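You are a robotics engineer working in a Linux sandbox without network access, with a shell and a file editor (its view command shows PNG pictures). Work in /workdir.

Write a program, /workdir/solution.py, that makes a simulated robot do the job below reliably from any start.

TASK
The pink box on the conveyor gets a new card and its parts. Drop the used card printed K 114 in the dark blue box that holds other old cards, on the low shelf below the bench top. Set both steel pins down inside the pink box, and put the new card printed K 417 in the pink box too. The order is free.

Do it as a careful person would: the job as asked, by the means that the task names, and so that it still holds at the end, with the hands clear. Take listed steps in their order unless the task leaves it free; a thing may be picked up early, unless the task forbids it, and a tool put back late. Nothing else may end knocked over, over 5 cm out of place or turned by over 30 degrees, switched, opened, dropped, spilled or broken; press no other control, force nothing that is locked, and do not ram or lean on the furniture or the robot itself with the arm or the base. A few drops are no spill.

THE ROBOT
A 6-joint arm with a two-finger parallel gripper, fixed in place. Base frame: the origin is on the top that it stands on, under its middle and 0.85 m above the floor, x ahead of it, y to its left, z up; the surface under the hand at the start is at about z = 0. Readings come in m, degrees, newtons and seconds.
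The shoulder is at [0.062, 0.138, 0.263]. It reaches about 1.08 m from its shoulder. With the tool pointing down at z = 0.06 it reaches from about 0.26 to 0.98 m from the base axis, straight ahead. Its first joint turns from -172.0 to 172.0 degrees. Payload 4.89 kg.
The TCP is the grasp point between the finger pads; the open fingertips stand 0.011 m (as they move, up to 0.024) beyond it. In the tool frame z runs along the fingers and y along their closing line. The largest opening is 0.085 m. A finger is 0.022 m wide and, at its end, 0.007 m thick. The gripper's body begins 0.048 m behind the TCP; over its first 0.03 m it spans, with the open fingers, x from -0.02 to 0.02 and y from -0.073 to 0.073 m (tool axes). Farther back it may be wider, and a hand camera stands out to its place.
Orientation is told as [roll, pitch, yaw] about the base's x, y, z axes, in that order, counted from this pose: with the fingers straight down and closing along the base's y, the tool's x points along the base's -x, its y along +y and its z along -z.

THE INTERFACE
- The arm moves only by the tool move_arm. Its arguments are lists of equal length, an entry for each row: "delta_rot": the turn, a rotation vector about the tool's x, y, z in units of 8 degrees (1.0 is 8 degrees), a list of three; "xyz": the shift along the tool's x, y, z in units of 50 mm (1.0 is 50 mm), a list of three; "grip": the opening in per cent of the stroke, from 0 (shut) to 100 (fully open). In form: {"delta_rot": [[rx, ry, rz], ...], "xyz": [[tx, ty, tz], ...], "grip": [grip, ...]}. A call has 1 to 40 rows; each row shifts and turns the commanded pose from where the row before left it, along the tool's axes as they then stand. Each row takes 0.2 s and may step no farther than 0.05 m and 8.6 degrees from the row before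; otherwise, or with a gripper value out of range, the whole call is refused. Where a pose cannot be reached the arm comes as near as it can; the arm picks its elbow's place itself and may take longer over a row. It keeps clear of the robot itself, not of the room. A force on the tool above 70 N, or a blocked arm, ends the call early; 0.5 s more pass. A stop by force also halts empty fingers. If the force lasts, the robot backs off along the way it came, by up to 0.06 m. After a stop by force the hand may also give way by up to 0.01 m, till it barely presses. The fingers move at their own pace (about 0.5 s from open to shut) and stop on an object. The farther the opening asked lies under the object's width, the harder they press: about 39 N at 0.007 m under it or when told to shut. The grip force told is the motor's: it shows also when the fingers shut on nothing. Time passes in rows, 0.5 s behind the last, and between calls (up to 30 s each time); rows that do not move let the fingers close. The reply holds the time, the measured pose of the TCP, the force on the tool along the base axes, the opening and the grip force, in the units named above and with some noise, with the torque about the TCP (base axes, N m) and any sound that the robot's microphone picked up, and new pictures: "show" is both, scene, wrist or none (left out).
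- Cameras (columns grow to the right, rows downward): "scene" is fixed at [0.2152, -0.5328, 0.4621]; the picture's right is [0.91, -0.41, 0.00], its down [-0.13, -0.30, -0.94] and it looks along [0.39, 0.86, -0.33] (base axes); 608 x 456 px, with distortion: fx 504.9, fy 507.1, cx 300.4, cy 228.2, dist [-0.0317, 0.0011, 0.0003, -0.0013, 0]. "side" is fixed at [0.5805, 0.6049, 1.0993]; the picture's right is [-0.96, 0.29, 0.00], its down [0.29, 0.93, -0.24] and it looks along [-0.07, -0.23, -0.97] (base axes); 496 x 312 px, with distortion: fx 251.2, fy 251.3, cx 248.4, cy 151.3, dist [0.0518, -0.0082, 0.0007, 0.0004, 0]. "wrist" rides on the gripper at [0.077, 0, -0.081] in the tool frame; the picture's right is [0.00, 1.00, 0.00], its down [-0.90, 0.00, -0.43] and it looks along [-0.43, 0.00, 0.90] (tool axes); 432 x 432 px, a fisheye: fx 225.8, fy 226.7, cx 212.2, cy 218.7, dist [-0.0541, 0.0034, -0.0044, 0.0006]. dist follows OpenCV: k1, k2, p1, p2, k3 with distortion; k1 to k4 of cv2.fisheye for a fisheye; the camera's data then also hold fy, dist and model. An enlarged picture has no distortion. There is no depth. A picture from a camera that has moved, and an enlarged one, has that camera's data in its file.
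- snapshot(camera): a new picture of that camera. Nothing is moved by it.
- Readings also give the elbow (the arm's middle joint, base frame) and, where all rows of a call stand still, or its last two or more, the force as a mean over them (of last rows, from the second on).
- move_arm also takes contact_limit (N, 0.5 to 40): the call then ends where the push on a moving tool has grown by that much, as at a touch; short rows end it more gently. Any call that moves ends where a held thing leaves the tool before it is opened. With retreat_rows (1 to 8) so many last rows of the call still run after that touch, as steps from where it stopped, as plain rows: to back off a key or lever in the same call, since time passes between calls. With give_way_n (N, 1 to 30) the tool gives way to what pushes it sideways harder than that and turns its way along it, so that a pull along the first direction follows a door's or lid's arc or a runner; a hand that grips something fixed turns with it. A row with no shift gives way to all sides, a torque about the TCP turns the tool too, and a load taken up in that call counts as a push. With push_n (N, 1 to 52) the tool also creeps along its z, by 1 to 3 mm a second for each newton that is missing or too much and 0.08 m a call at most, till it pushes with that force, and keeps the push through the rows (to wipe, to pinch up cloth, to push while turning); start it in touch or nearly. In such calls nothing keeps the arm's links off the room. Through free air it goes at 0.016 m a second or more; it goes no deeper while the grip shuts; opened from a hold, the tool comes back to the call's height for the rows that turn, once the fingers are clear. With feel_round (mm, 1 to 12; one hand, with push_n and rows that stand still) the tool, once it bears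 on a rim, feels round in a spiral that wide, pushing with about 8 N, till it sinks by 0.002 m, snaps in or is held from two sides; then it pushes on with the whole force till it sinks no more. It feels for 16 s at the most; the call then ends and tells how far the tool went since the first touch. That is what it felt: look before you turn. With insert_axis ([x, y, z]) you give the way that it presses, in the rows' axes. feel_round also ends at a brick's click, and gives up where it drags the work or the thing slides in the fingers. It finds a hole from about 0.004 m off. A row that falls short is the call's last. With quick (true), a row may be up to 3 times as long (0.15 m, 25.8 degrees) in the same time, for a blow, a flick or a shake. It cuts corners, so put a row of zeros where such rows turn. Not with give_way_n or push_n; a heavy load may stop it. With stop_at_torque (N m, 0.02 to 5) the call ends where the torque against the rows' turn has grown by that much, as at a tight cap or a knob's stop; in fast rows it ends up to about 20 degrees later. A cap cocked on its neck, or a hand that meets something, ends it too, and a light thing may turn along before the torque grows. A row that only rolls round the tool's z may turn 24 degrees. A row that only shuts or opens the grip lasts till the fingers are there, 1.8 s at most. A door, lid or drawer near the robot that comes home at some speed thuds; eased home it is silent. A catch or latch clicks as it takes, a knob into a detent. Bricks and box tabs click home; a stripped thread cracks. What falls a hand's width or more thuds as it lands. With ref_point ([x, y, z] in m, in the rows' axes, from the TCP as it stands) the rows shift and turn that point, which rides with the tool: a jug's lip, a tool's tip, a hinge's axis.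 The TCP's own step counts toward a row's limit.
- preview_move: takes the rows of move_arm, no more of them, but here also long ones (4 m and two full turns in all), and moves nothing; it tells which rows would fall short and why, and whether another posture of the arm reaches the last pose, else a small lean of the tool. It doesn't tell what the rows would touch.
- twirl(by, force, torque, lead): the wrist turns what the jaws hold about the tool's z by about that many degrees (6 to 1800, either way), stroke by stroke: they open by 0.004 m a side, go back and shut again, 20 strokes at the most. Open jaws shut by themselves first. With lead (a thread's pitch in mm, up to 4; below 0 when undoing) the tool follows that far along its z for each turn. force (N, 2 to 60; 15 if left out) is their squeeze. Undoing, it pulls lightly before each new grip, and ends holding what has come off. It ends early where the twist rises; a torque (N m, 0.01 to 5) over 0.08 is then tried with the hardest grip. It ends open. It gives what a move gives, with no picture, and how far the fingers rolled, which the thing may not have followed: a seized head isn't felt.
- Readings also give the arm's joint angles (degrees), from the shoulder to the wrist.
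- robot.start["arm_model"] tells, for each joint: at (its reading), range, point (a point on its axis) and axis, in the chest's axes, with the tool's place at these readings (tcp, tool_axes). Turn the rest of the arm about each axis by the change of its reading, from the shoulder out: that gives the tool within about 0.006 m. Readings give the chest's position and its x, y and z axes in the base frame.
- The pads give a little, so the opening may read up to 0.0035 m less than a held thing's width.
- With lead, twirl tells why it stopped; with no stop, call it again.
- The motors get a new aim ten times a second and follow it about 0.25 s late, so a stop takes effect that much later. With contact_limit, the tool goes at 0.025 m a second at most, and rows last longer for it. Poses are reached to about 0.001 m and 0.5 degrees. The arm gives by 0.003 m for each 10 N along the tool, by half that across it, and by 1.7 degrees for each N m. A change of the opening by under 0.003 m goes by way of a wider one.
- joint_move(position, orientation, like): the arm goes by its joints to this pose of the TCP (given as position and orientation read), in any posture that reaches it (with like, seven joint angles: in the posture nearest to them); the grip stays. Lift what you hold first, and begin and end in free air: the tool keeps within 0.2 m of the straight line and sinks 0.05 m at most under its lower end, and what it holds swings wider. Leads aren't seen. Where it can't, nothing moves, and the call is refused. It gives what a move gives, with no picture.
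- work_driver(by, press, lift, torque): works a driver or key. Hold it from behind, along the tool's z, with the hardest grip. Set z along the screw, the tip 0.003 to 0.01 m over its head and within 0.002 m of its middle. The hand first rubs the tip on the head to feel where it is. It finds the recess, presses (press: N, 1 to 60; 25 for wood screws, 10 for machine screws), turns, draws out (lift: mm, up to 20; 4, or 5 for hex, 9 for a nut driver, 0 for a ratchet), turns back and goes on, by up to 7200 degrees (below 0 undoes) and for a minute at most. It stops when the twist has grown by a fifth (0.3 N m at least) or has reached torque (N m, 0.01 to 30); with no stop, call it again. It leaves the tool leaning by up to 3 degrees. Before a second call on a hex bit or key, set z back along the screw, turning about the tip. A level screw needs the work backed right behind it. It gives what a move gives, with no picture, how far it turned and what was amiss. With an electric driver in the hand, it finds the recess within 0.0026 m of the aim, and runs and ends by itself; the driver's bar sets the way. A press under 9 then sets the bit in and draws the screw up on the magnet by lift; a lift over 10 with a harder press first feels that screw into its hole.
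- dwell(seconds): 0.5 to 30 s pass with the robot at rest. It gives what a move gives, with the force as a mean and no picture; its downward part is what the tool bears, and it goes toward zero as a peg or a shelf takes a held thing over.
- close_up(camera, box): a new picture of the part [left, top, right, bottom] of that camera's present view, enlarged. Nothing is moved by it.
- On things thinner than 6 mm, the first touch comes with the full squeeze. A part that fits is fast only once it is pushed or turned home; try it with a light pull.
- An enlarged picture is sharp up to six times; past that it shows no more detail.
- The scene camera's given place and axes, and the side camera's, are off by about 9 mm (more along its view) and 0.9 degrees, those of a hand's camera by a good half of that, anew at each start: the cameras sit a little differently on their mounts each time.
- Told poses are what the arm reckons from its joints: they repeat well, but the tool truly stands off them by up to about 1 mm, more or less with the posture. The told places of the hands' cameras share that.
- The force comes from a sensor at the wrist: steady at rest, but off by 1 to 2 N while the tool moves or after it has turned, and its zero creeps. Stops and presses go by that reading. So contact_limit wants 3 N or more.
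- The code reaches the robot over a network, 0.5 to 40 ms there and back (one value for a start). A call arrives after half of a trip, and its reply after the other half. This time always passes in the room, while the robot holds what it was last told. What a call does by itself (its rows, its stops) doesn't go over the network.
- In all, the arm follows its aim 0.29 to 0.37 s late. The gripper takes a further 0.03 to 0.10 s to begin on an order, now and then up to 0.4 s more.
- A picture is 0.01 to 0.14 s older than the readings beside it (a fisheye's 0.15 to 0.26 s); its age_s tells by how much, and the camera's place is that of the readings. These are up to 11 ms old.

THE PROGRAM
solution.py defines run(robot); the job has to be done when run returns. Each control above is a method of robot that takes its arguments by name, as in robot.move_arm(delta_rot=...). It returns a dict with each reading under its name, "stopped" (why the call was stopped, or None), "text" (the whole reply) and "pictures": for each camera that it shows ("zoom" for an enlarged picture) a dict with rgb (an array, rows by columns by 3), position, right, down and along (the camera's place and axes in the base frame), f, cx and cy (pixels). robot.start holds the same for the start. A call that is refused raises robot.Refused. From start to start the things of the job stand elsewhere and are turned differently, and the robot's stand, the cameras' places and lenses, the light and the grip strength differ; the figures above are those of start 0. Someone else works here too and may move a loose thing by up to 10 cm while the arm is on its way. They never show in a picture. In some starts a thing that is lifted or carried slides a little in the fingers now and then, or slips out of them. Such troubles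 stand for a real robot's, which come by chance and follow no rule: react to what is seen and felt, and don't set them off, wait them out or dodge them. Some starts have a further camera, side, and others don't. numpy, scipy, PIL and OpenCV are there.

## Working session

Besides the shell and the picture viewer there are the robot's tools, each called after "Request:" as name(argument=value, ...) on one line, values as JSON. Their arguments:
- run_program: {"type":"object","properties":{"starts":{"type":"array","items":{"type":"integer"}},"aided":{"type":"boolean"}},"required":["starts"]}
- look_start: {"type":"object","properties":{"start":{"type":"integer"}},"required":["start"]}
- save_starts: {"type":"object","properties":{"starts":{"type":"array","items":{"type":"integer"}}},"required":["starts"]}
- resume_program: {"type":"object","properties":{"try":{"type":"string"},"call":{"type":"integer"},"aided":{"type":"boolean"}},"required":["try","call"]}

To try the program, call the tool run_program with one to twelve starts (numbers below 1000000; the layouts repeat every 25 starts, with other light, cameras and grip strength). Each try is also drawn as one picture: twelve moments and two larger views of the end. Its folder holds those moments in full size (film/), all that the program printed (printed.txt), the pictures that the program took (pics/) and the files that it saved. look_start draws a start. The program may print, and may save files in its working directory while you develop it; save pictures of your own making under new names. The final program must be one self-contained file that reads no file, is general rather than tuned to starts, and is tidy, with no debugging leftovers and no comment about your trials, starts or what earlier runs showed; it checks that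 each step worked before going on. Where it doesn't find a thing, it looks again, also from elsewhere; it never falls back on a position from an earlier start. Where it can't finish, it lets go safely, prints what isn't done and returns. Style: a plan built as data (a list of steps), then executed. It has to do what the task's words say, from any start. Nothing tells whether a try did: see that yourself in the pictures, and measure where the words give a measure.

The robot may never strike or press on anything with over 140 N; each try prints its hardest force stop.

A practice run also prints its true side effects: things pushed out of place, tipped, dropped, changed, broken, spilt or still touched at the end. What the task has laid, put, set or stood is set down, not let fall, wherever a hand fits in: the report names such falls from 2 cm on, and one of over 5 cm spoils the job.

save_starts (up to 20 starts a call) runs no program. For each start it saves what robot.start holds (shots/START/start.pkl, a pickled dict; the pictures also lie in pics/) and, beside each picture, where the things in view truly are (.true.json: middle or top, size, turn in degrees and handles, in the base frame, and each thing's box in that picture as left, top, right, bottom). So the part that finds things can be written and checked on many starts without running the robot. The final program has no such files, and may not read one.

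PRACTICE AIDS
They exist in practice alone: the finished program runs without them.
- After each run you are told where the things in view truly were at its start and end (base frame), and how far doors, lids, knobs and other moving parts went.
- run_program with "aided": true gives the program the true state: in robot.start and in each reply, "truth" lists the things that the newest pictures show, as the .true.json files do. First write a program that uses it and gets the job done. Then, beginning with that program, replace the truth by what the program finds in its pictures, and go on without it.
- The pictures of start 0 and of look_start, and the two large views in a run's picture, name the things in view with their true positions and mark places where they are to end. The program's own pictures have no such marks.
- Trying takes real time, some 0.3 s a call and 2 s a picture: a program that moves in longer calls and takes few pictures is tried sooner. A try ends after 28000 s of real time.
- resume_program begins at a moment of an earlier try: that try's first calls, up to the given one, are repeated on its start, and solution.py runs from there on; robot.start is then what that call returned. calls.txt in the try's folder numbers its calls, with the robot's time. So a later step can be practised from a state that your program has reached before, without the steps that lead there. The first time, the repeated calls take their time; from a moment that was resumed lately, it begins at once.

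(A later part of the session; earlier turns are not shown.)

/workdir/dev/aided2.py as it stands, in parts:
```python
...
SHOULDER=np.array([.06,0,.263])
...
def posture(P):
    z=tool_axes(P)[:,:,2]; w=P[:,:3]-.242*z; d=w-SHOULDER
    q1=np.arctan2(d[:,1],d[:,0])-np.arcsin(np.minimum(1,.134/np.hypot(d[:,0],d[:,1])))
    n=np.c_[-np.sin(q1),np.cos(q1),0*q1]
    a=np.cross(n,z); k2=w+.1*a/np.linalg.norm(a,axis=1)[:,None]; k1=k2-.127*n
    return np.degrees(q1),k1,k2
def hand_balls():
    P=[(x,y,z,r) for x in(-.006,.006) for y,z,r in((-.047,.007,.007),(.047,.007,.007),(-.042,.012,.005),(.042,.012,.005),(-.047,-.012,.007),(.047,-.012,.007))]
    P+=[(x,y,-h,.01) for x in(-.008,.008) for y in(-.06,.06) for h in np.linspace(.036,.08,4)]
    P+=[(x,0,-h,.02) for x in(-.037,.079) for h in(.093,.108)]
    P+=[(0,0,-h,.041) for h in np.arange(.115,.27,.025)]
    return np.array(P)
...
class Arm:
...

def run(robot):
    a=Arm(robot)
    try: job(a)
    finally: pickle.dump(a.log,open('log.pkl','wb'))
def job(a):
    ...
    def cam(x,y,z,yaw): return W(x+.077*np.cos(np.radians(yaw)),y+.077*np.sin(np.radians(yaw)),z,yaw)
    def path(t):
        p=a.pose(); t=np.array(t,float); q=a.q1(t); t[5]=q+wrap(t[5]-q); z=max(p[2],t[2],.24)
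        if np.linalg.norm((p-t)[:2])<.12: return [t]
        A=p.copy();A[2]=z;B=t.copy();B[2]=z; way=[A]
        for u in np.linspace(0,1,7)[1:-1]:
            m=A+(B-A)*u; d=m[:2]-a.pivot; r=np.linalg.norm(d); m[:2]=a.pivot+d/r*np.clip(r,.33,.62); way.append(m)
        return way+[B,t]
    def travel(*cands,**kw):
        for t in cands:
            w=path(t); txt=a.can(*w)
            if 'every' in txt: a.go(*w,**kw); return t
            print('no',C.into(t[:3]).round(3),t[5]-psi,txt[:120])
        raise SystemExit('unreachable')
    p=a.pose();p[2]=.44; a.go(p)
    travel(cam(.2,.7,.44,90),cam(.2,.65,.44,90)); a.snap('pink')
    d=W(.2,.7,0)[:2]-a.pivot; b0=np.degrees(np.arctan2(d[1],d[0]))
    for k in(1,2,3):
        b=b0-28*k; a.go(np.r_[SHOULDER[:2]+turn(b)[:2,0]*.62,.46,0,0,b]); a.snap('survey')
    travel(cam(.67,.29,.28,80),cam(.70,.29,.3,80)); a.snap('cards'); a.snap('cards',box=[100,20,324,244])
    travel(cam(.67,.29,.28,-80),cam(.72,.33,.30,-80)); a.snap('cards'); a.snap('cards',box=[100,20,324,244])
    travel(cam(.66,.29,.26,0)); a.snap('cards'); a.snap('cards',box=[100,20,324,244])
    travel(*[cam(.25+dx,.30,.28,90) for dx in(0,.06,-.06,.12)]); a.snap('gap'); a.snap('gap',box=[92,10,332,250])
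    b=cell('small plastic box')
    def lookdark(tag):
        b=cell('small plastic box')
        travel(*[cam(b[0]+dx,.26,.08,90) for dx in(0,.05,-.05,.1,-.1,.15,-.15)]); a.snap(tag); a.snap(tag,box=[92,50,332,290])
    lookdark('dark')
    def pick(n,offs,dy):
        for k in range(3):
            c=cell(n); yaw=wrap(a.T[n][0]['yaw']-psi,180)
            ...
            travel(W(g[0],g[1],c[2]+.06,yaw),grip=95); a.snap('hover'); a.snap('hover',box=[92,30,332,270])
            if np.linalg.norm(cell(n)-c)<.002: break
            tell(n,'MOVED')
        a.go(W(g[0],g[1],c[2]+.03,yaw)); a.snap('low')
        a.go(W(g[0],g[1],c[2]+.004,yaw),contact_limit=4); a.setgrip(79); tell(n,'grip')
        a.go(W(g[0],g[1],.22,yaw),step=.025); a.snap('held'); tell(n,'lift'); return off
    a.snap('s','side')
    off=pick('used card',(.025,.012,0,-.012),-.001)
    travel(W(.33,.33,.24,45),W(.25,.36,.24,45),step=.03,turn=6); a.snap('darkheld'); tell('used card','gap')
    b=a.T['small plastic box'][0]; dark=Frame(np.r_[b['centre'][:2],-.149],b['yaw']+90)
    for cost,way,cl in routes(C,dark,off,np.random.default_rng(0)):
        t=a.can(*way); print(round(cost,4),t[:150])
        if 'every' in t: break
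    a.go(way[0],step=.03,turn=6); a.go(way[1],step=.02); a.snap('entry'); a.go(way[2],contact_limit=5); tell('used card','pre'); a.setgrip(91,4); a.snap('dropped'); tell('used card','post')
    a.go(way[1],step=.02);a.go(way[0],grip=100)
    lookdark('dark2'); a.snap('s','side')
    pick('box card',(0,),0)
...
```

```bash
cd /workdir && python - <<'E'
s=open('dev/aided2.py').read()
s=s.replace("def hand_balls():",'''def ease(P):
    q1,k1,k2=posture(P); d=k1-SHOULDER; D=np.linalg.norm(d,axis=1)
    q2=np.degrees(np.arccos(d[:,2]/D)-np.arccos(np.clip((.425**2+D*D-.392**2)/(2*.425*D),-1,1)))
    return np.minimum(D-.178,np.where((q1>5)&(q1<110),(q2+11)*.007,1))
def hand_balls():''')
s=s.replace("m[:2]=a.pivot+d/r*np.clip(r,.33,.62); way.append(m)","""m[:2]=a.pivot+d/r*np.clip(r,.33,.62); way.append(m)
            while ease(m[None])[0]<.01: m[:2]+=d/r*.01""").replace("np.linspace(0,1,7)[1:-1]","np.linspace(0,1,10)[1:-1]")
s=s.replace("travel(*[cam(.25+dx,.30,.28,90) for dx in(0,.06,-.06,.12)])","travel(*[cam(.25+dx,.30,z,90) for z in(.28,.18) for dx in(0,.06,-.06,.12,-.12)])")
s=s.replace("travel(W(.33,.33,.24,45),W(.25,.36,.24,45),","travel(W(.33,.33,.24,45),W(.4,.4,.24,45),W(.2,.4,.24,45),")
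s=s.replace("z=max(p[2],t[2],.24)","z=max(p[2],t[2],.21)")
s=s.replace("def run(robot):",'''import builtins
def print(*a):
    builtins.print(*a,file=open('out.txt','a'))
    t=' '.join(map(str,a))
    if 'MOVED' in t or 'left the' in t or 'sound' in t: builtins.print(t[:200])
def run(robot):''')
open('dev/aided2.py','w').write(s)
E
cp dev/aided2.py solution.py; python -c "import solution"
```

```text
(no output)
```

Request:
run_program(starts=[107,100,101,104,108,111,112,114,117,121,123,124], aided=true)

```text
start 107: the program crashed; ended at 29 s after 34 calls; force stops 0; side effects: none; picture: runs/011_start107/film.png
truly, at the start (base frame, m): used card middle [0.329, -0.053, 0.125], turned -45.0 degrees; small plastic box middle [0.151, 0.349, -0.223], turned -54.0 degrees; steel pin middle [0.365, -0.297, 0.027], turned 2.0 degrees; plastic box middle [0.318, 0.601, 0.074], turned -45.0 degrees; steel pin middle [0.398, -0.335, 0.027], turned 7.0 degrees; box card middle [0.389, 0.007, 0.125], turned -45.0 degrees; right card clip middle [0.359, 0.436, 0.06], turned to -0.0 degrees (shut 0.0, open 12.0); conveyor roller middle [0.46, 0.467, -0.025], turned to 0.0 degrees (shut 0.0, open 360.0); conveyor roller middle [0.42, 0.506, -0.025], turned to 0.0 degrees (shut 0.0, open 360.0); conveyor roller middle [0.499, 0.427, -0.025], turned to 0.0 degrees (shut 0.0, open 360.0)
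truly, at the end (base frame, m): used card middle [0.329, -0.053, 0.125], turned -45.0 degrees; small plastic box middle [0.151, 0.349, -0.223], turned -54.0 degrees; steel pin middle [0.365, -0.297, 0.027], turned 2.0 degrees; plastic box middle [0.318, 0.601, 0.074], turned -45.0 degrees; steel pin middle [0.398, -0.335, 0.027], turned 7.0 degrees; box card middle [0.389, 0.007, 0.125], turned -45.0 degrees; right card clip middle [0.359, 0.436, 0.06], turned to -0.0 degrees (shut 0.0, open 12.0); used card middle [0.136, 0.365, -0.292], turned -139.0 degrees; used card middle [0.166, 0.33, -0.293], turned -150.0 degrees; used card middle [0.13, 0.383, -0.293], turned -143.0 degrees; conveyor roller middle [0.341, 0.585, -0.025], turned to 0.0 degrees (shut 0.0, open 360.0); conveyor roller middle [0.42, 0.506, -0.025], turned to 0.0 degrees (shut 0.0, open 360.0); conveyor roller middle [0.301, 0.625, -0.025], turned to 0.0 degrees (shut 0.0, open 360.0); conveyor roller middle [0.46, 0.467, -0.025], turned to 0.0 degrees (shut 0.0, open 360.0); parts bin middle [0.344, -0.026, 0.063], turned -45.0 degrees; conveyor roller middle [0.499, 0.427, -0.025], turned to 0.0 degrees (shut 0.0, open 360.0)
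truly, parts that move: right card clip turns from 0 (shut) to 12 (open) degrees: -0 at the start, -0 to -0 on the way, -0 at the end; conveyor roller turns from 0 (shut) to 360 (open) degrees: 0 at the start, 0 to 0 on the way, 0 at the end; conveyor roller turns from 0 (shut) to 360 (open) degrees: 0 at the start, 0 to 0 on the way, 0 at the end; conveyor roller turns from 0 (shut) to 360 (open) degrees: 0 at the start, 0 to 0 on the way, 0 at the end; clamp jaw slides from 0 (shut) to 40 (open) mm: 0 at the start, 0 to 0 on the way, 0 at the end; conveyor roller turns from 0 (shut) to 360 (open) degrees: 0 at the start, 0 to 0 on the way, 0 at the end; conveyor roller turns from 0 (shut) to 360 (open) degrees: 0 at the start, 0 to 0 on the way, 0 at the end; conveyor roller turns from 0 (shut) to 360 (open) degrees: 0 at the start, 0 to 0 on the way, 0 at the end
unreachable

start 100: the program ran to its end; ended at 156 s after 120 calls; force stops 0; side effects: none; picture: runs/011_start100/film.png
truly, at the start (base frame, m): used card middle [0.67, 0.245, 0.125], turned 0.0 degrees; small plastic box middle [0.315, 0.419, -0.223], turned -151.0 degrees; steel pin middle [0.868, 0.043, 0.027], turned 47.0 degrees; plastic box middle [0.2, 0.7, 0.074], turned 0.0 degrees; steel pin middle [0.918, 0.04, 0.027], turned 52.0 degrees; box card middle [0.67, 0.33, 0.125], turned 0.0 degrees; parts bin middle [0.661, 0.275, 0.063], turned 0.0 degrees
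truly, at the end (base frame, m): used card middle [0.294, 0.403, -0.292], turned 120.0 degrees; small plastic box middle [0.315, 0.419, -0.223], turned -151.0 degrees; steel pin middle [0.255, 0.65, 0.027], turned 46.0 degrees; plastic box middle [0.2, 0.7, 0.074], turned 0.0 degrees; steel pin middle [0.256, 0.75, 0.027], turned 52.0 degrees; box card middle [0.161, 0.701, 0.004], turned 90.0 degrees; right card clip middle [0.345, 0.612, 0.06], turned to -0.0 degrees (shut 0.0, open 12.0); conveyor roller middle [0.339, 0.705, -0.025], turned to 0.0 degrees (shut 0.0, open 360.0); clamp jaw middle [0.14, 1.007, 0.068], slid to 0.0 (shut 0.0, open 0.04); conveyor roller middle [0.395, 0.705, -0.025], turned to 0.0 degrees (shut 0.0, open 360.0); conveyor roller middle [0.451, 0.705, -0.025], turned to 0.0 degrees (shut 0.0, open 360.0); conveyor roller middle [-0.053, 0.705, -0.025], turned to 0.0 degrees (shut 0.0, open 360.0); conveyor roller middle [0.505, 0.705, -0.025], turned to 0.0 degrees (shut 0.0, open 360.0); conveyor roller middle [-0.109, 0.705, -0.025], turned to 0.0 degrees (shut 0.0, open 360.0)
truly, parts that move: right card clip turns from 0 (shut) to 12 (open) degrees: -0 at the start, -0 to -0 on the way, -0 at the end; clamp jaw slides from 0 (shut) to 40 (open) mm: 0 at the start, 0 to 0 on the way, 0 at the end; conveyor roller turns from 0 (shut) to 360 (open) degrees: 0 at the start, 0 to 0 on the way, 0 at the end; conveyor roller turns from 0 (shut) to 360 (open) degrees: 0 at the start, 0 to 0 on the way, 0 at the end; conveyor roller turns from 0 (shut) to 360 (open) degrees: 0 at the start, 0 to 0 on the way, 0 at the end; conveyor roller turns from 0 (shut) to 360 (open) degrees: 0 at the start, 0 to 0 on the way, 0 at the end; conveyor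 roller turns from 0 (shut) to 360 (open) degrees: 0 at the start, 0 to 0 on the way, 0 at the end; conveyor roller turns from 0 (shut) to 360 (open) degrees: 0 at the start, 0 to 0 on the way, 0 at the end

start 101: the program ran to its end; ended at 162 s after 121 calls; force stops 0; side effects: none; picture: runs/011_start101/film.png
truly, at the start (base frame, m): used card middle [0.647, -0.3, 0.125], turned -45.0 degrees; small plastic box middle [0.513, 0.073, -0.223], turned 126.0 degrees; steel pin middle [0.632, -0.595, 0.027], turned 2.0 degrees; plastic box middle [0.636, 0.354, 0.074], turned -45.0 degrees; steel pin middle [0.666, -0.633, 0.027], turned 7.0 degrees; box card middle [0.707, -0.24, 0.125], turned -45.0 degrees; right card clip middle [0.677, 0.189, 0.06], turned to -0.0 degrees (shut 0.0, open 12.0)
truly, at the end (base frame, m): used card middle [0.516, 0.05, -0.292], turned 36.0 degrees; small plastic box middle [0.513, 0.073, -0.223], turned 126.0 degrees; steel pin middle [0.64, 0.28, 0.027], turned 1.0 degrees; plastic box middle [0.636, 0.354, 0.074], turned -45.0 degrees; steel pin middle [0.71, 0.35, 0.027], turned 6.0 degrees; box card middle [0.607, 0.383, 0.004], turned 45.0 degrees; right card clip middle [0.677, 0.189, 0.06], turned to -0.0 degrees (shut 0.0, open 12.0); conveyor roller middle [0.738, 0.259, -0.025], turned to 0.0 degrees (shut 0.0, open 360.0); clamp jaw middle [0.811, 0.613, 0.068], slid to 0.0 (shut 0.0, open 0.04); conveyor roller middle [0.778, 0.22, -0.025], turned to 0.0 degrees (shut 0.0, open 360.0); conveyor roller middle [0.5, 0.497, -0.025], turned to 0.0 degrees (shut 0.0, open 360.0); conveyor roller middle [0.817, 0.18, -0.025], turned to 0.0 degrees (shut 0.0, open 360.0); conveyor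 roller middle [0.461, 0.536, -0.025], turned to 0.0 degrees (shut 0.0, open 360.0); conveyor roller middle [0.856, 0.142, -0.025], turned to 0.0 degrees (shut 0.0, open 360.0); conveyor roller middle [0.421, 0.576, -0.025], turned to 0.0 degrees (shut 0.0, open 360.0)
truly, parts that move: right card clip turns from 0 (shut) to 12 (open) degrees: -0 at the start, -0 to -0 on the way, -0 at the end; clamp jaw slides from 0 (shut) to 40 (open) mm: 0 at the start, 0 to 0 on the way, 0 at the end; conveyor roller turns from 0 (shut) to 360 (open) degrees: 0 at the start, 0 to 0 on the way, 0 at the end; conveyor roller turns from 0 (shut) to 360 (open) degrees: 0 at the start, 0 to 0 on the way, 0 at the end; conveyor roller turns from 0 (shut) to 360 (open) degrees: 0 at the start, 0 to 0 on the way, 0 at the end; conveyor roller turns from 0 (shut) to 360 (open) degrees: 0 at the start, 0 to 0 on the way, 0 at the end; conveyor roller turns from 0 (shut) to 360 (open) degrees: 0 at the start, 0 to 0 on the way, 0 at the end; conveyor roller turns from 0 (shut) to 360 (open) degrees: 0 at the start, 0 to 0 on the way, 0 at the end

start 104: the program ran to its end; ended at 149 s after 120 calls; force stops 0; side effects: none; picture: runs/011_start104/film.png
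truly, at the start (base frame, m): used card middle [0.245, -0.57, 0.125], turned -90.0 degrees; small plastic box middle [0.364, -0.152, -0.223], turned -171.0 degrees; steel pin middle [0.089, -0.768, 0.027], turned -43.0 degrees; plastic box middle [0.7, -0.1, 0.074], turned -90.0 degrees; steel pin middle [0.086, -0.818, 0.027], turned -38.0 degrees; box card middle [0.33, -0.57, 0.125], turned -90.0 degrees; right card clip middle [0.612, -0.245, 0.06], turned to -0.0 degrees (shut 0.0, open 12.0)
truly, at the end (base frame, m): used card middle [0.363, -0.152, -0.292], turned -81.0 degrees; small plastic box middle [0.364, -0.152, -0.223], turned -171.0 degrees; steel pin middle [0.65, -0.154, 0.027], turned -44.0 degrees; plastic box middle [0.7, -0.1, 0.074], turned -90.0 degrees; steel pin middle [0.75, -0.155, 0.027], turned -39.0 degrees; box card middle [0.7, -0.06, 0.004], turned 0.0 degrees; right card clip middle [0.612, -0.245, 0.06], turned to -0.0 degrees (shut 0.0, open 12.0); conveyor roller middle [0.705, -0.239, -0.025], turned to 0.0 degrees (shut 0.0, open 360.0); clamp jaw middle [1.007, -0.041, 0.068], slid to 0.0 (shut 0.0, open 0.04); conveyor roller middle [0.705, -0.295, -0.025], turned to 0.0 degrees (shut 0.0, open 360.0); conveyor roller middle [0.705, 0.097, -0.025], turned to 0.0 degrees (shut 0.0, open 360.0); conveyor roller middle [0.705, -0.351, -0.025], turned to 0.0 degrees (shut 0.0, open 360.0); conveyor roller middle [0.705, 0.153, -0.025], turned to 0.0 degrees (shut 0.0, open 360.0); conveyor roller middle [0.705, -0.405, -0.025], turned to 0.0 degrees (shut 0.0, open 360.0); conveyor roller middle [0.705, 0.209, -0.025], turned to 0.0 degrees (shut 0.0, open 360.0)
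truly, parts that move: right card clip turns from 0 (shut) to 12 (open) degrees: -0 at the start, -0 to -0 on the way, -0 at the end; clamp jaw slides from 0 (shut) to 40 (open) mm: 0 at the start, 0 to 0 on the way, 0 at the end; conveyor roller turns from 0 (shut) to 360 (open) degrees: 0 at the start, 0 to 0 on the way, 0 at the end; conveyor roller turns from 0 (shut) to 360 (open) degrees: 0 at the start, 0 to 0 on the way, 0 at the end; conveyor roller turns from 0 (shut) to 360 (open) degrees: 0 at the start, 0 to 0 on the way, 0 at the end; conveyor roller turns from 0 (shut) to 360 (open) degrees: 0 at the start, 0 to 0 on the way, 0 at the end; conveyor roller turns from 0 (shut) to 360 (open) degrees: 0 at the start, 0 to 0 on the way, 0 at the end; conveyor roller turns from 0 (shut) to 360 (open) degrees: 0 at the start, 0 to 0 on the way, 0 at the end

start 108: the program ran to its end; ended at 152 s after 122 calls; force stops 0; side effects: none; picture: runs/011_start108/film.png
truly, at the start (base frame, m): used card middle [0.647, -0.301, 0.125], turned -45.0 degrees; small plastic box middle [0.498, 0.106, -0.223], turned 47.0 degrees; steel pin middle [0.779, -0.49, 0.027], turned 2.0 degrees; plastic box middle [0.636, 0.354, 0.074], turned -45.0 degrees; steel pin middle [0.813, -0.529, 0.027], turned 7.0 degrees; box card middle [0.707, -0.24, 0.125], turned -45.0 degrees; right card clip middle [0.677, 0.189, 0.06], turned to -0.0 degrees (shut 0.0, open 12.0)
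truly, at the end (base frame, m): used card middle [0.471, 0.083, -0.292], turned -46.0 degrees; small plastic box middle [0.498, 0.106, -0.223], turned 47.0 degrees; steel pin middle [0.692, -0.207, 0.017], turned -81.0 degrees; plastic box middle [0.636, 0.354, 0.074], turned -45.0 degrees; steel pin middle [0.71, 0.35, 0.027], turned 7.0 degrees; box card middle [0.607, 0.383, 0.004], turned 45.0 degrees; right card clip middle [0.677, 0.189, 0.06], turned to -0.0 degrees (shut 0.0, open 12.0); conveyor roller middle [0.738, 0.259, -0.025], turned to 0.0 degrees (shut 0.0, open 360.0); clamp jaw middle [0.812, 0.613, 0.068], slid to 0.0 (shut 0.0, open 0.04); conveyor roller middle [0.778, 0.219, -0.025], turned to 0.0 degrees (shut 0.0, open 360.0); conveyor roller middle [0.817, 0.18, -0.025], turned to 0.0 degrees (shut 0.0, open 360.0); conveyor roller middle [0.461, 0.536, -0.025], turned to 0.0 degrees (shut 0.0, open 360.0); conveyor roller middle [0.856, 0.141, -0.025], turned to 0.0 degrees (shut 0.0, open 360.0); conveyor roller middle [0.421, 0.576, -0.025], turned to 0.0 degrees (shut 0.0, open 360.0)
truly, parts that move: right card clip turns from 0 (shut) to 12 (open) degrees: -0 at the start, -0 to -0 on the way, -0 at the end; clamp jaw slides from 0 (shut) to 40 (open) mm: 0 at the start, 0 to 0 on the way, 0 at the end; conveyor roller turns from 0 (shut) to 360 (open) degrees: 0 at the start, 0 to 0 on the way, 0 at the end; conveyor roller turns from 0 (shut) to 360 (open) degrees: 0 at the start, 0 to 0 on the way, 0 at the end; conveyor roller turns from 0 (shut) to 360 (open) degrees: 0 at the start, 0 to 0 on the way, 0 at the end; conveyor roller turns from 0 (shut) to 360 (open) degrees: 0 at the start, 0 to 0 on the way, 0 at the end; conveyor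 roller turns from 0 (shut) to 360 (open) degrees: 0 at the start, 0 to 0 on the way, 0 at the end; conveyor roller turns from 0 (shut) to 360 (open) degrees: 0 at the start, 0 to 0 on the way, 0 at the end
go 137.8 [  0.675   0.315   0.24    0.    -15.    -45.   ] err [-0.006 -0.422 -0.001  0.1   -0.2   -0.1  ] stopped in row 13: the held thing left the tool; the commanded pose is [-0.3, -0.8, 0.5] 0.0

start 111: the program ran to its end; ended at 156 s after 121 calls; force stops 0; side effects: none; picture: runs/011_start111/film.png
truly, at the start (base frame, m): used card middle [0.67, 0.245, 0.125], turned 0.0 degrees; small plastic box middle [0.219, 0.331, -0.223], turned -102.0 degrees; steel pin middle [0.868, 0.136, 0.027], turned 47.0 degrees; plastic box middle [0.2, 0.7, 0.074], turned 0.0 degrees; steel pin middle [0.918, 0.133, 0.027], turned 52.0 degrees; box card middle [0.67, 0.33, 0.125], turned 0.0 degrees; right card clip middle [0.345, 0.612, 0.06], turned to -0.0 degrees (shut 0.0, open 12.0)
truly, at the end (base frame, m): used card middle [0.218, 0.329, -0.292], turned 167.0 degrees; small plastic box middle [0.219, 0.331, -0.223], turned -102.0 degrees; steel pin middle [0.254, 0.651, 0.027], turned 46.0 degrees; plastic box middle [0.2, 0.7, 0.074], turned 0.0 degrees; steel pin middle [0.256, 0.75, 0.027], turned 52.0 degrees; box card middle [0.16, 0.7, 0.004], turned 90.0 degrees; right card clip middle [0.345, 0.612, 0.06], turned to -0.0 degrees (shut 0.0, open 12.0); conveyor roller middle [0.339, 0.705, -0.025], turned to 0.0 degrees (shut 0.0, open 360.0); clamp jaw middle [0.14, 1.007, 0.068], slid to 0.0 (shut 0.0, open 0.04); conveyor roller middle [0.395, 0.705, -0.025], turned to 0.0 degrees (shut 0.0, open 360.0);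 conveyor roller middle [0.451, 0.705, -0.025], turned to 0.0 degrees (shut 0.0, open 360.0); conveyor roller middle [-0.053, 0.705, -0.025], turned to 0.0 degrees (shut 0.0, open 360.0); conveyor roller middle [0.505, 0.705, -0.025], turned to 0.0 degrees (shut 0.0, open 360.0); conveyor roller middle [-0.109, 0.705, -0.025], turned to 0.0 degrees (shut 0.0, open 360.0)
truly, parts that move: right card clip turns from 0 (shut) to 12 (open) degrees: -0 at the start, -0 to -0 on the way, -0 at the end; clamp jaw slides from 0 (shut) to 40 (open) mm: 0 at the start, 0 to 0 on the way, 0 at the end; conveyor roller turns from 0 (shut) to 360 (open) degrees: 0 at the start, 0 to 0 on the way, 0 at the end; conveyor roller turns from 0 (shut) to 360 (open) degrees: 0 at the start, 0 to 0 on the way, 0 at the end; conveyor roller turns from 0 (shut) to 360 (open) degrees: 0 at the start, 0 to 0 on the way, 0 at the end; conveyor roller turns from 0 (shut) to 360 (open) degrees: 0 at the start, 0 to 0 on the way, 0 at the end; conveyor roller turns from 0 (shut) to 360 (open) degrees: 0 at the start, 0 to 0 on the way, 0 at the end; conveyor roller turns from 0 (shut) to 360 (open) degrees: 0 at the start, 0 to 0 on the way, 0 at the end

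start 112: the program ran to its end; ended at 152 s after 121 calls; force stops 0; side effects: none; picture: runs/011_start112/film.png
truly, at the start (base frame, m): used card middle [0.67, 0.245, 0.125], turned 0.0 degrees; small plastic box middle [0.338, 0.359, -0.223], turned 4.0 degrees; steel pin middle [0.868, 0.04, 0.027], turned 47.0 degrees; plastic box middle [0.2, 0.7, 0.074], turned 0.0 degrees; steel pin middle [0.918, 0.037, 0.027], turned 52.0 degrees; box card middle [0.67, 0.33, 0.125], turned 0.0 degrees; right card clip middle [0.345, 0.612, 0.06], turned to -0.0 degrees (shut 0.0, open 12.0)
truly, at the end (base frame, m): used card middle [0.357, 0.379, -0.292], turned 94.0 degrees; small plastic box middle [0.338, 0.359, -0.223], turned 4.0 degrees; steel pin middle [0.253, 0.65, 0.027], turned 46.0 degrees; plastic box middle [0.2, 0.7, 0.074], turned 0.0 degrees; steel pin middle [0.255, 0.75, 0.027], turned 51.0 degrees; box card middle [0.16, 0.701, 0.004], turned 90.0 degrees; right card clip middle [0.345, 0.612, 0.06], turned to -0.0 degrees (shut 0.0, open 12.0); conveyor roller middle [0.339, 0.705, -0.025], turned to 0.0 degrees (shut 0.0, open 360.0); clamp jaw middle [0.14, 1.007, 0.068], slid to 0.0 (shut 0.0, open 0.04); conveyor roller middle [0.395, 0.705, -0.025], turned to 0.0 degrees (shut 0.0, open 360.0); conveyor roller middle [0.003, 0.705, -0.025], turned to 0.0 degrees (shut 0.0, open 360.0); conveyor roller middle [0.451, 0.705, -0.025], turned to 0.0 degrees (shut 0.0, open 360.0); conveyor roller middle [-0.053, 0.705, -0.025], turned to 0.0 degrees (shut 0.0, open 360.0); conveyor roller middle [0.505, 0.705, -0.025], turned to 0.0 degrees (shut 0.0, open 360.0); conveyor roller middle [-0.109, 0.705, -0.025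], turned to 0.0 degrees (shut 0.0, open 360.0)
truly, parts that move: right card clip turns from 0 (shut) to 12 (open) degrees: -0 at the start, -0 to -0 on the way, -0 at the end; clamp jaw slides from 0 (shut) to 40 (open) mm: 0 at the start, 0 to 0 on the way, 0 at the end; conveyor roller turns from 0 (shut) to 360 (open) degrees: 0 at the start, 0 to 0 on the way, 0 at the end; conveyor roller turns from 0 (shut) to 360 (open) degrees: 0 at the start, 0 to 0 on the way, 0 at the end; conveyor roller turns from 0 (shut) to 360 (open) degrees: 0 at the start, 0 to 0 on the way, 0 at the end; conveyor roller turns from 0 (shut) to 360 (open) degrees: 0 at the start, 0 to 0 on the way, 0 at the end; conveyor roller turns from 0 (shut) to 360 (open) degrees: 0 at the start, 0 to 0 on the way, 0 at the end; conveyor roller turns from 0 (shut) to 360 (open) degrees: 0 at the start, 0 to 0 on the way, 0 at the end

start 114: the program ran to its end; ended at 155 s after 121 calls; force stops 0; side effects: none; picture: runs/011_start114/film.png
truly, at the start (base frame, m): used card middle [0.67, 0.245, 0.125], turned 0.0 degrees; small plastic box middle [0.235, 0.421, -0.223], turned -51.0 degrees; steel pin middle [0.868, 0.151, 0.027], turned 47.0 degrees; plastic box middle [0.2, 0.7, 0.074], turned 0.0 degrees; steel pin middle [0.918, 0.148, 0.027], turned 52.0 degrees; box card middle [0.67, 0.33, 0.125], turned 0.0 degrees
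truly, at the end (base frame, m): used card middle [0.237, 0.399, -0.292], turned 53.0 degrees; small plastic box middle [0.235, 0.421, -0.223], turned -51.0 degrees; steel pin middle [0.255, 0.65, 0.027], turned 46.0 degrees; plastic box middle [0.2, 0.7, 0.074], turned 0.0 degrees; steel pin middle [0.256, 0.75, 0.027], turned 52.0 degrees; box card middle [0.16, 0.699, 0.004], turned 90.0 degrees; right card clip middle [0.345, 0.612, 0.06], turned to -0.0 degrees (shut 0.0, open 12.0); conveyor roller middle [0.339, 0.705, -0.025], turned to 0.0 degrees (shut 0.0, open 360.0); clamp jaw middle [0.14, 1.007, 0.068], slid to 0.0 (shut 0.0, open 0.04); conveyor roller middle [0.395, 0.705, -0.025], turned to 0.0 degrees (shut 0.0, open 360.0); conveyor roller middle [0.003, 0.705, -0.025], turned to 0.0 degrees (shut 0.0, open 360.0); conveyor roller middle [0.451, 0.705, -0.025], turned to 0.0 degrees (shut 0.0, open 360.0); conveyor roller middle [-0.053, 0.705, -0.025], turned to 0.0 degrees (shut 0.0, open 360.0); conveyor roller middle [0.505, 0.705, -0.025], turned to 0.0 degrees (shut 0.0, open 360.0); conveyor roller middle [-0.109, 0.705, -0.025], turned to 0.0 degrees (shut 0.0, open 360.0)
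truly, parts that move: right card clip turns from 0 (shut) to 12 (open) degrees: -0 at the start, -0 to -0 on the way, -0 at the end; clamp jaw slides from 0 (shut) to 40 (open) mm: 0 at the start, 0 to 0 on the way, 0 at the end; conveyor roller turns from 0 (shut) to 360 (open) degrees: 0 at the start, 0 to 0 on the way, 0 at the end; conveyor roller turns from 0 (shut) to 360 (open) degrees: 0 at the start, 0 to 0 on the way, 0 at the end; conveyor roller turns from 0 (shut) to 360 (open) degrees: 0 at the start, 0 to 0 on the way, 0 at the end; conveyor roller turns from 0 (shut) to 360 (open) degrees: 0 at the start, 0 to 0 on the way, 0 at the end; conveyor roller turns from 0 (shut) to 360 (open) degrees: 0 at the start, 0 to 0 on the way, 0 at the end; conveyor roller turns from 0 (shut) to 360 (open) degrees: 0 at the start, 0 to 0 on the way, 0 at the end

start 117: the program ran to its end; ended at 159 s after 120 calls; force stops 0; side effects: none; picture: runs/011_start117/film.png
truly, at the start (base frame, m): used card middle [0.245, -0.32, 0.125], turned -90.0 degrees; small plastic box middle [0.392, 0.127, -0.223], turned -4.0 degrees; steel pin middle [0.112, -0.518, 0.027], turned -43.0 degrees; plastic box middle [0.7, 0.15, 0.074], turned -90.0 degrees; steel pin middle [0.109, -0.568, 0.027], turned -38.0 degrees; box card middle [0.33, -0.32, 0.125], turned -90.0 degrees; parts bin middle [0.275, -0.311, 0.063], turned -90.0 degrees; ink pad middle [0.303, -0.658, 0.006], turned -90.0 degrees; parts tray middle [0.138, -0.57, 0.018], turned -90.0 degrees; rubber stamp middle [0.248, -0.725, 0.039], turned -10.0 degrees
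truly, at the end (base frame, m): used card middle [0.365, 0.133, -0.292], turned 86.0 degrees; small plastic box middle [0.392, 0.127, -0.223], turned -4.0 degrees; steel pin middle [0.651, 0.095, 0.027], turned -44.0 degrees; plastic box middle [0.7, 0.15, 0.074], turned -90.0 degrees; steel pin middle [0.75, 0.094, 0.027], turned -39.0 degrees; box card middle [0.701, 0.19, 0.004], turned 0.0 degrees; right card clip middle [0.612, 0.005, 0.06], turned to -0.0 degrees (shut 0.0, open 12.0); conveyor roller middle [0.705, 0.011, -0.025], turned to 0.0 degrees (shut 0.0, open 360.0); clamp jaw middle [1.007, 0.21, 0.068], slid to 0.0 (shut 0.0, open 0.04); conveyor roller middle [0.705, -0.045, -0.025], turned to 0.0 degrees (shut 0.0, open 360.0); conveyor roller middle [0.705, 0.347, -0.025], turned to 0.0 degrees (shut 0.0, open 360.0); conveyor roller middle [0.705, -0.101, -0.025], turned to 0.0 degrees (shut 0.0, open 360.0); conveyor roller middle [0.705, 0.403, -0.025], turned to 0.0 degrees (shut 0.0, open 360.0); conveyor roller middle [0.705, -0.155, -0.025], turned to 0.0 degrees (shut 0.0, open 360.0); conveyor roller middle [0.705, 0.459, -0.025], turned to 0.0 degrees (shut 0.0, open 360.0)
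truly, parts that move: right card clip turns from 0 (shut) to 12 (open) degrees: -0 at the start, -0 to -0 on the way, -0 at the end; clamp jaw slides from 0 (shut) to 40 (open) mm: 0 at the start, 0 to 0 on the way, 0 at the end; conveyor roller turns from 0 (shut) to 360 (open) degrees: 0 at the start, 0 to 0 on the way, 0 at the end; conveyor roller turns from 0 (shut) to 360 (open) degrees: 0 at the start, 0 to 0 on the way, 0 at the end; conveyor roller turns from 0 (shut) to 360 (open) degrees: 0 at the start, 0 to 0 on the way, 0 at the end; conveyor roller turns from 0 (shut) to 360 (open) degrees: 0 at the start, 0 to 0 on the way, 0 at the end; conveyor roller turns from 0 (shut) to 360 (open) degrees: 0 at the start, 0 to 0 on the way, 0 at the end; conveyor roller turns from 0 (shut) to 360 (open) degrees: 0 at the start, 0 to 0 on the way, 0 at the end

start 121: the program ran to its end; ended at 151 s after 120 calls; force stops 0; side effects: none; picture: runs/011_start121/film.png
truly, at the start (base frame, m): used card middle [0.245, -0.42, 0.125], turned -90.0 degrees; small plastic box middle [0.358, 0.051, -0.223], turned 17.0 degrees; steel pin middle [0.122, -0.618, 0.027], turned -43.0 degrees; plastic box middle [0.7, 0.05, 0.074], turned -90.0 degrees; steel pin middle [0.119, -0.668, 0.027], turned -38.0 degrees; box card middle [0.33, -0.42, 0.125], turned -90.0 degrees; right card clip middle [0.612, -0.095, 0.06], turned to -0.0 degrees (shut 0.0, open 12.0)
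truly, at the end (base frame, m): small plastic box middle [0.358, 0.051, -0.223], turned 17.0 degrees; steel pin middle [0.649, -0.005, 0.027], turned -44.0 degrees; plastic box middle [0.7, 0.05, 0.074], turned -90.0 degrees; steel pin middle [0.75, -0.006, 0.027], turned -39.0 degrees; box card middle [0.7, 0.09, 0.004], turned 0.0 degrees; right card clip middle [0.612, -0.095, 0.06], turned to -0.0 degrees (shut 0.0, open 12.0); conveyor roller middle [0.705, 0.023, -0.025], turned to 0.0 degrees (shut 0.0, open 360.0); conveyor roller middle [0.705, 0.079, -0.025], turned to 0.0 degrees (shut 0.0, open 360.0); conveyor roller middle [0.705, -0.089, -0.025], turned to 0.0 degrees (shut 0.0, open 360.0); clamp jaw middle [1.007, 0.109, 0.068], slid to 0.0 (shut 0.0, open 0.04); conveyor roller middle [0.705, -0.145, -0.025], turned to 0.0 degrees (shut 0.0, open 360.0); conveyor roller middle [0.705, 0.247, -0.025], turned to 0.0 degrees (shut 0.0, open 360.0); conveyor roller middle [0.705, -0.201, -0.025], turned to 0.0 degrees (shut 0.0, open 360.0); conveyor roller middle [0.705, 0.303, -0.025], turned to 0.0 degrees (shut 0.0, open 360.0); conveyor roller middle [0.705, -0.255, -0.025], turned to 0.0 degrees (shut 0.0, open 360.0); conveyor roller middle [0.705, 0.359, -0.025], turned to 0.0 degrees (shut 0.0, open 360.0)
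truly, parts that move: right card clip turns from 0 (shut) to 12 (open) degrees: -0 at the start, -0 to -0 on the way, -0 at the end; clamp jaw slides from 0 (shut) to 40 (open) mm: 0 at the start, 0 to 0 on the way, 0 at the end; conveyor roller turns from 0 (shut) to 360 (open) degrees: 0 at the start, 0 to 0 on the way, 0 at the end; conveyor roller turns from 0 (shut) to 360 (open) degrees: 0 at the start, 0 to 0 on the way, 0 at the end; conveyor roller turns from 0 (shut) to 360 (open) degrees: 0 at the start, 0 to 0 on the way, 0 at the end; conveyor roller turns from 0 (shut) to 360 (open) degrees: 0 at the start, 0 to 0 on the way, 0 at the end; conveyor roller turns from 0 (shut) to 360 (open) degrees: 0 at the start, 0 to 0 on the way, 0 at the end; conveyor roller turns from 0 (shut) to 360 (open) degrees: 0 at the start, 0 to 0 on the way, 0 at the end

start 123: the program crashed; ended at 59 s after 70 calls; force stops 0; side effects: none; picture: runs/011_start123/film.png
truly, at the start (base frame, m): used card middle [0.364, -0.088, 0.125], turned -45.0 degrees; small plastic box middle [0.098, 0.317, -0.223], turned -117.0 degrees; steel pin middle [0.385, -0.347, 0.027], turned 2.0 degrees; plastic box middle [0.354, 0.566, 0.074], turned -45.0 degrees; steel pin middle [0.419, -0.385, 0.027], turned 7.0 degrees; box card middle [0.424, -0.028, 0.125], turned -45.0 degrees; conveyor roller middle [0.495, 0.431, -0.025], turned to 0.0 degrees (shut 0.0, open 360.0); conveyor roller middle [0.455, 0.471, -0.025], turned to 0.0 degrees (shut 0.0, open 360.0); conveyor roller middle [0.535, 0.392, -0.025], turned to 0.0 degrees (shut 0.0, open 360.0)
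truly, at the end (base frame, m): used card middle [0.205, 0.216, -0.151], turned -2.0 degrees; small plastic box middle [0.098, 0.317, -0.223], turned -117.0 degrees; steel pin middle [0.385, -0.347, 0.027], turned 2.0 degrees; plastic box middle [0.354, 0.566, 0.074], turned -45.0 degrees; steel pin middle [0.419, -0.385, 0.027], turned 7.0 degrees; box card middle [0.424, -0.028, 0.125], turned -45.0 degrees; parts bin middle [0.379, -0.061, 0.063], turned -45.0 degrees
truly, parts that move: conveyor roller turns from 0 (shut) to 360 (open) degrees: 0 at the start, 0 to 0 on the way, 0 at the end; conveyor roller turns from 0 (shut) to 360 (open) degrees: 0 at the start, 0 to 0 on the way, 0 at the end; conveyor roller turns from 0 (shut) to 360 (open) degrees: 0 at the start, 0 to 0 on the way, 0 at the end; left card clip turns from 0 (shut) to 12 (open) degrees: -0 at the start, -0 to -0 on the way, -0 at the end; clamp jaw slides from 0 (shut) to 40 (open) mm: 0 at the start, 0 to 0 on the way, 0 at the end; right card clip turns from 0 (shut) to 12 (open) degrees: -0 at the start, -0 to -0 on the way, -0 at the end; conveyor roller turns from 0 (shut) to 360 (open) degrees: 0 at the start, 0 to 0 on the way, 0 at the end; rod switch turns from 0 (shut) to 90 (open) degrees: 0 at the start, 0 to 0 on the way, 0 at the end
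unreachable

start 124: the program ran to its end; ended at 164 s after 120 calls; force stops 0; side effects: none; picture: runs/011_start124/film.png
truly, at the start (base frame, m): used card middle [0.245, -0.47, 0.125], turned -90.0 degrees; small plastic box middle [0.376, -0.025, -0.223], turned -92.0 degrees; steel pin middle [0.146, -0.668, 0.027], turned -43.0 degrees; plastic box middle [0.7, 0.0, 0.074], turned -90.0 degrees; steel pin middle [0.143, -0.718, 0.027], turned -38.0 degrees; box card middle [0.33, -0.47, 0.125], turned -90.0 degrees
truly, at the end (base frame, m): used card middle [0.376, -0.023, -0.292], turned -3.0 degrees; small plastic box middle [0.376, -0.025, -0.223], turned -92.0 degrees; steel pin middle [0.65, -0.055, 0.027], turned -44.0 degrees; plastic box middle [0.7, 0.0, 0.074], turned -90.0 degrees; steel pin middle [0.75, -0.055, 0.027], turned -44.0 degrees; box card middle [0.701, 0.039, 0.004], turned 0.0 degrees; right card clip middle [0.612, -0.145, 0.06], turned to -0.0 degrees (shut 0.0, open 12.0); conveyor roller middle [0.705, -0.139, -0.025], turned to 0.0 degrees (shut 0.0, open 360.0); clamp jaw middle [1.007, 0.059, 0.068], slid to 0.0 (shut 0.0, open 0.04); conveyor roller middle [0.705, -0.195, -0.025], turned to 0.0 degrees (shut 0.0, open 360.0); conveyor roller middle [0.705, 0.197, -0.025], turned to 0.0 degrees (shut 0.0, open 360.0); conveyor roller middle [0.705, -0.251, -0.025], turned to 0.0 degrees (shut 0.0, open 360.0); conveyor roller middle [0.705, 0.253, -0.025], turned to 0.0 degrees (shut 0.0, open 360.0); conveyor roller middle [0.705, -0.305, -0.025], turned to 0.0 degrees (shut 0.0, open 360.0); conveyor roller middle [0.705, 0.309, -0.025], turned to 0.0 degrees (shut 0.0, open 360.0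)
truly, parts that move: right card clip turns from 0 (shut) to 12 (open) degrees: -0 at the start, -0 to -0 on the way, -0 at the end; clamp jaw slides from 0 (shut) to 40 (open) mm: 0 at the start, 0 to 0 on the way, 0 at the end; conveyor roller turns from 0 (shut) to 360 (open) degrees: 0 at the start, 0 to 0 on the way, 0 at the end; conveyor roller turns from 0 (shut) to 360 (open) degrees: 0 at the start, 0 to 0 on the way, 0 at the end; conveyor roller turns from 0 (shut) to 360 (open) degrees: 0 at the start, 0 to 0 on the way, 0 at the end; conveyor roller turns from 0 (shut) to 360 (open) degrees: 0 at the start, 0 to 0 on the way, 0 at the end; conveyor roller turns from 0 (shut) to 360 (open) degrees: 0 at the start, 0 to 0 on the way, 0 at the end; conveyor roller turns from 0 (shut) to 360 (open) degrees: 0 at the start, 0 to 0 on the way, 0 at the end
```

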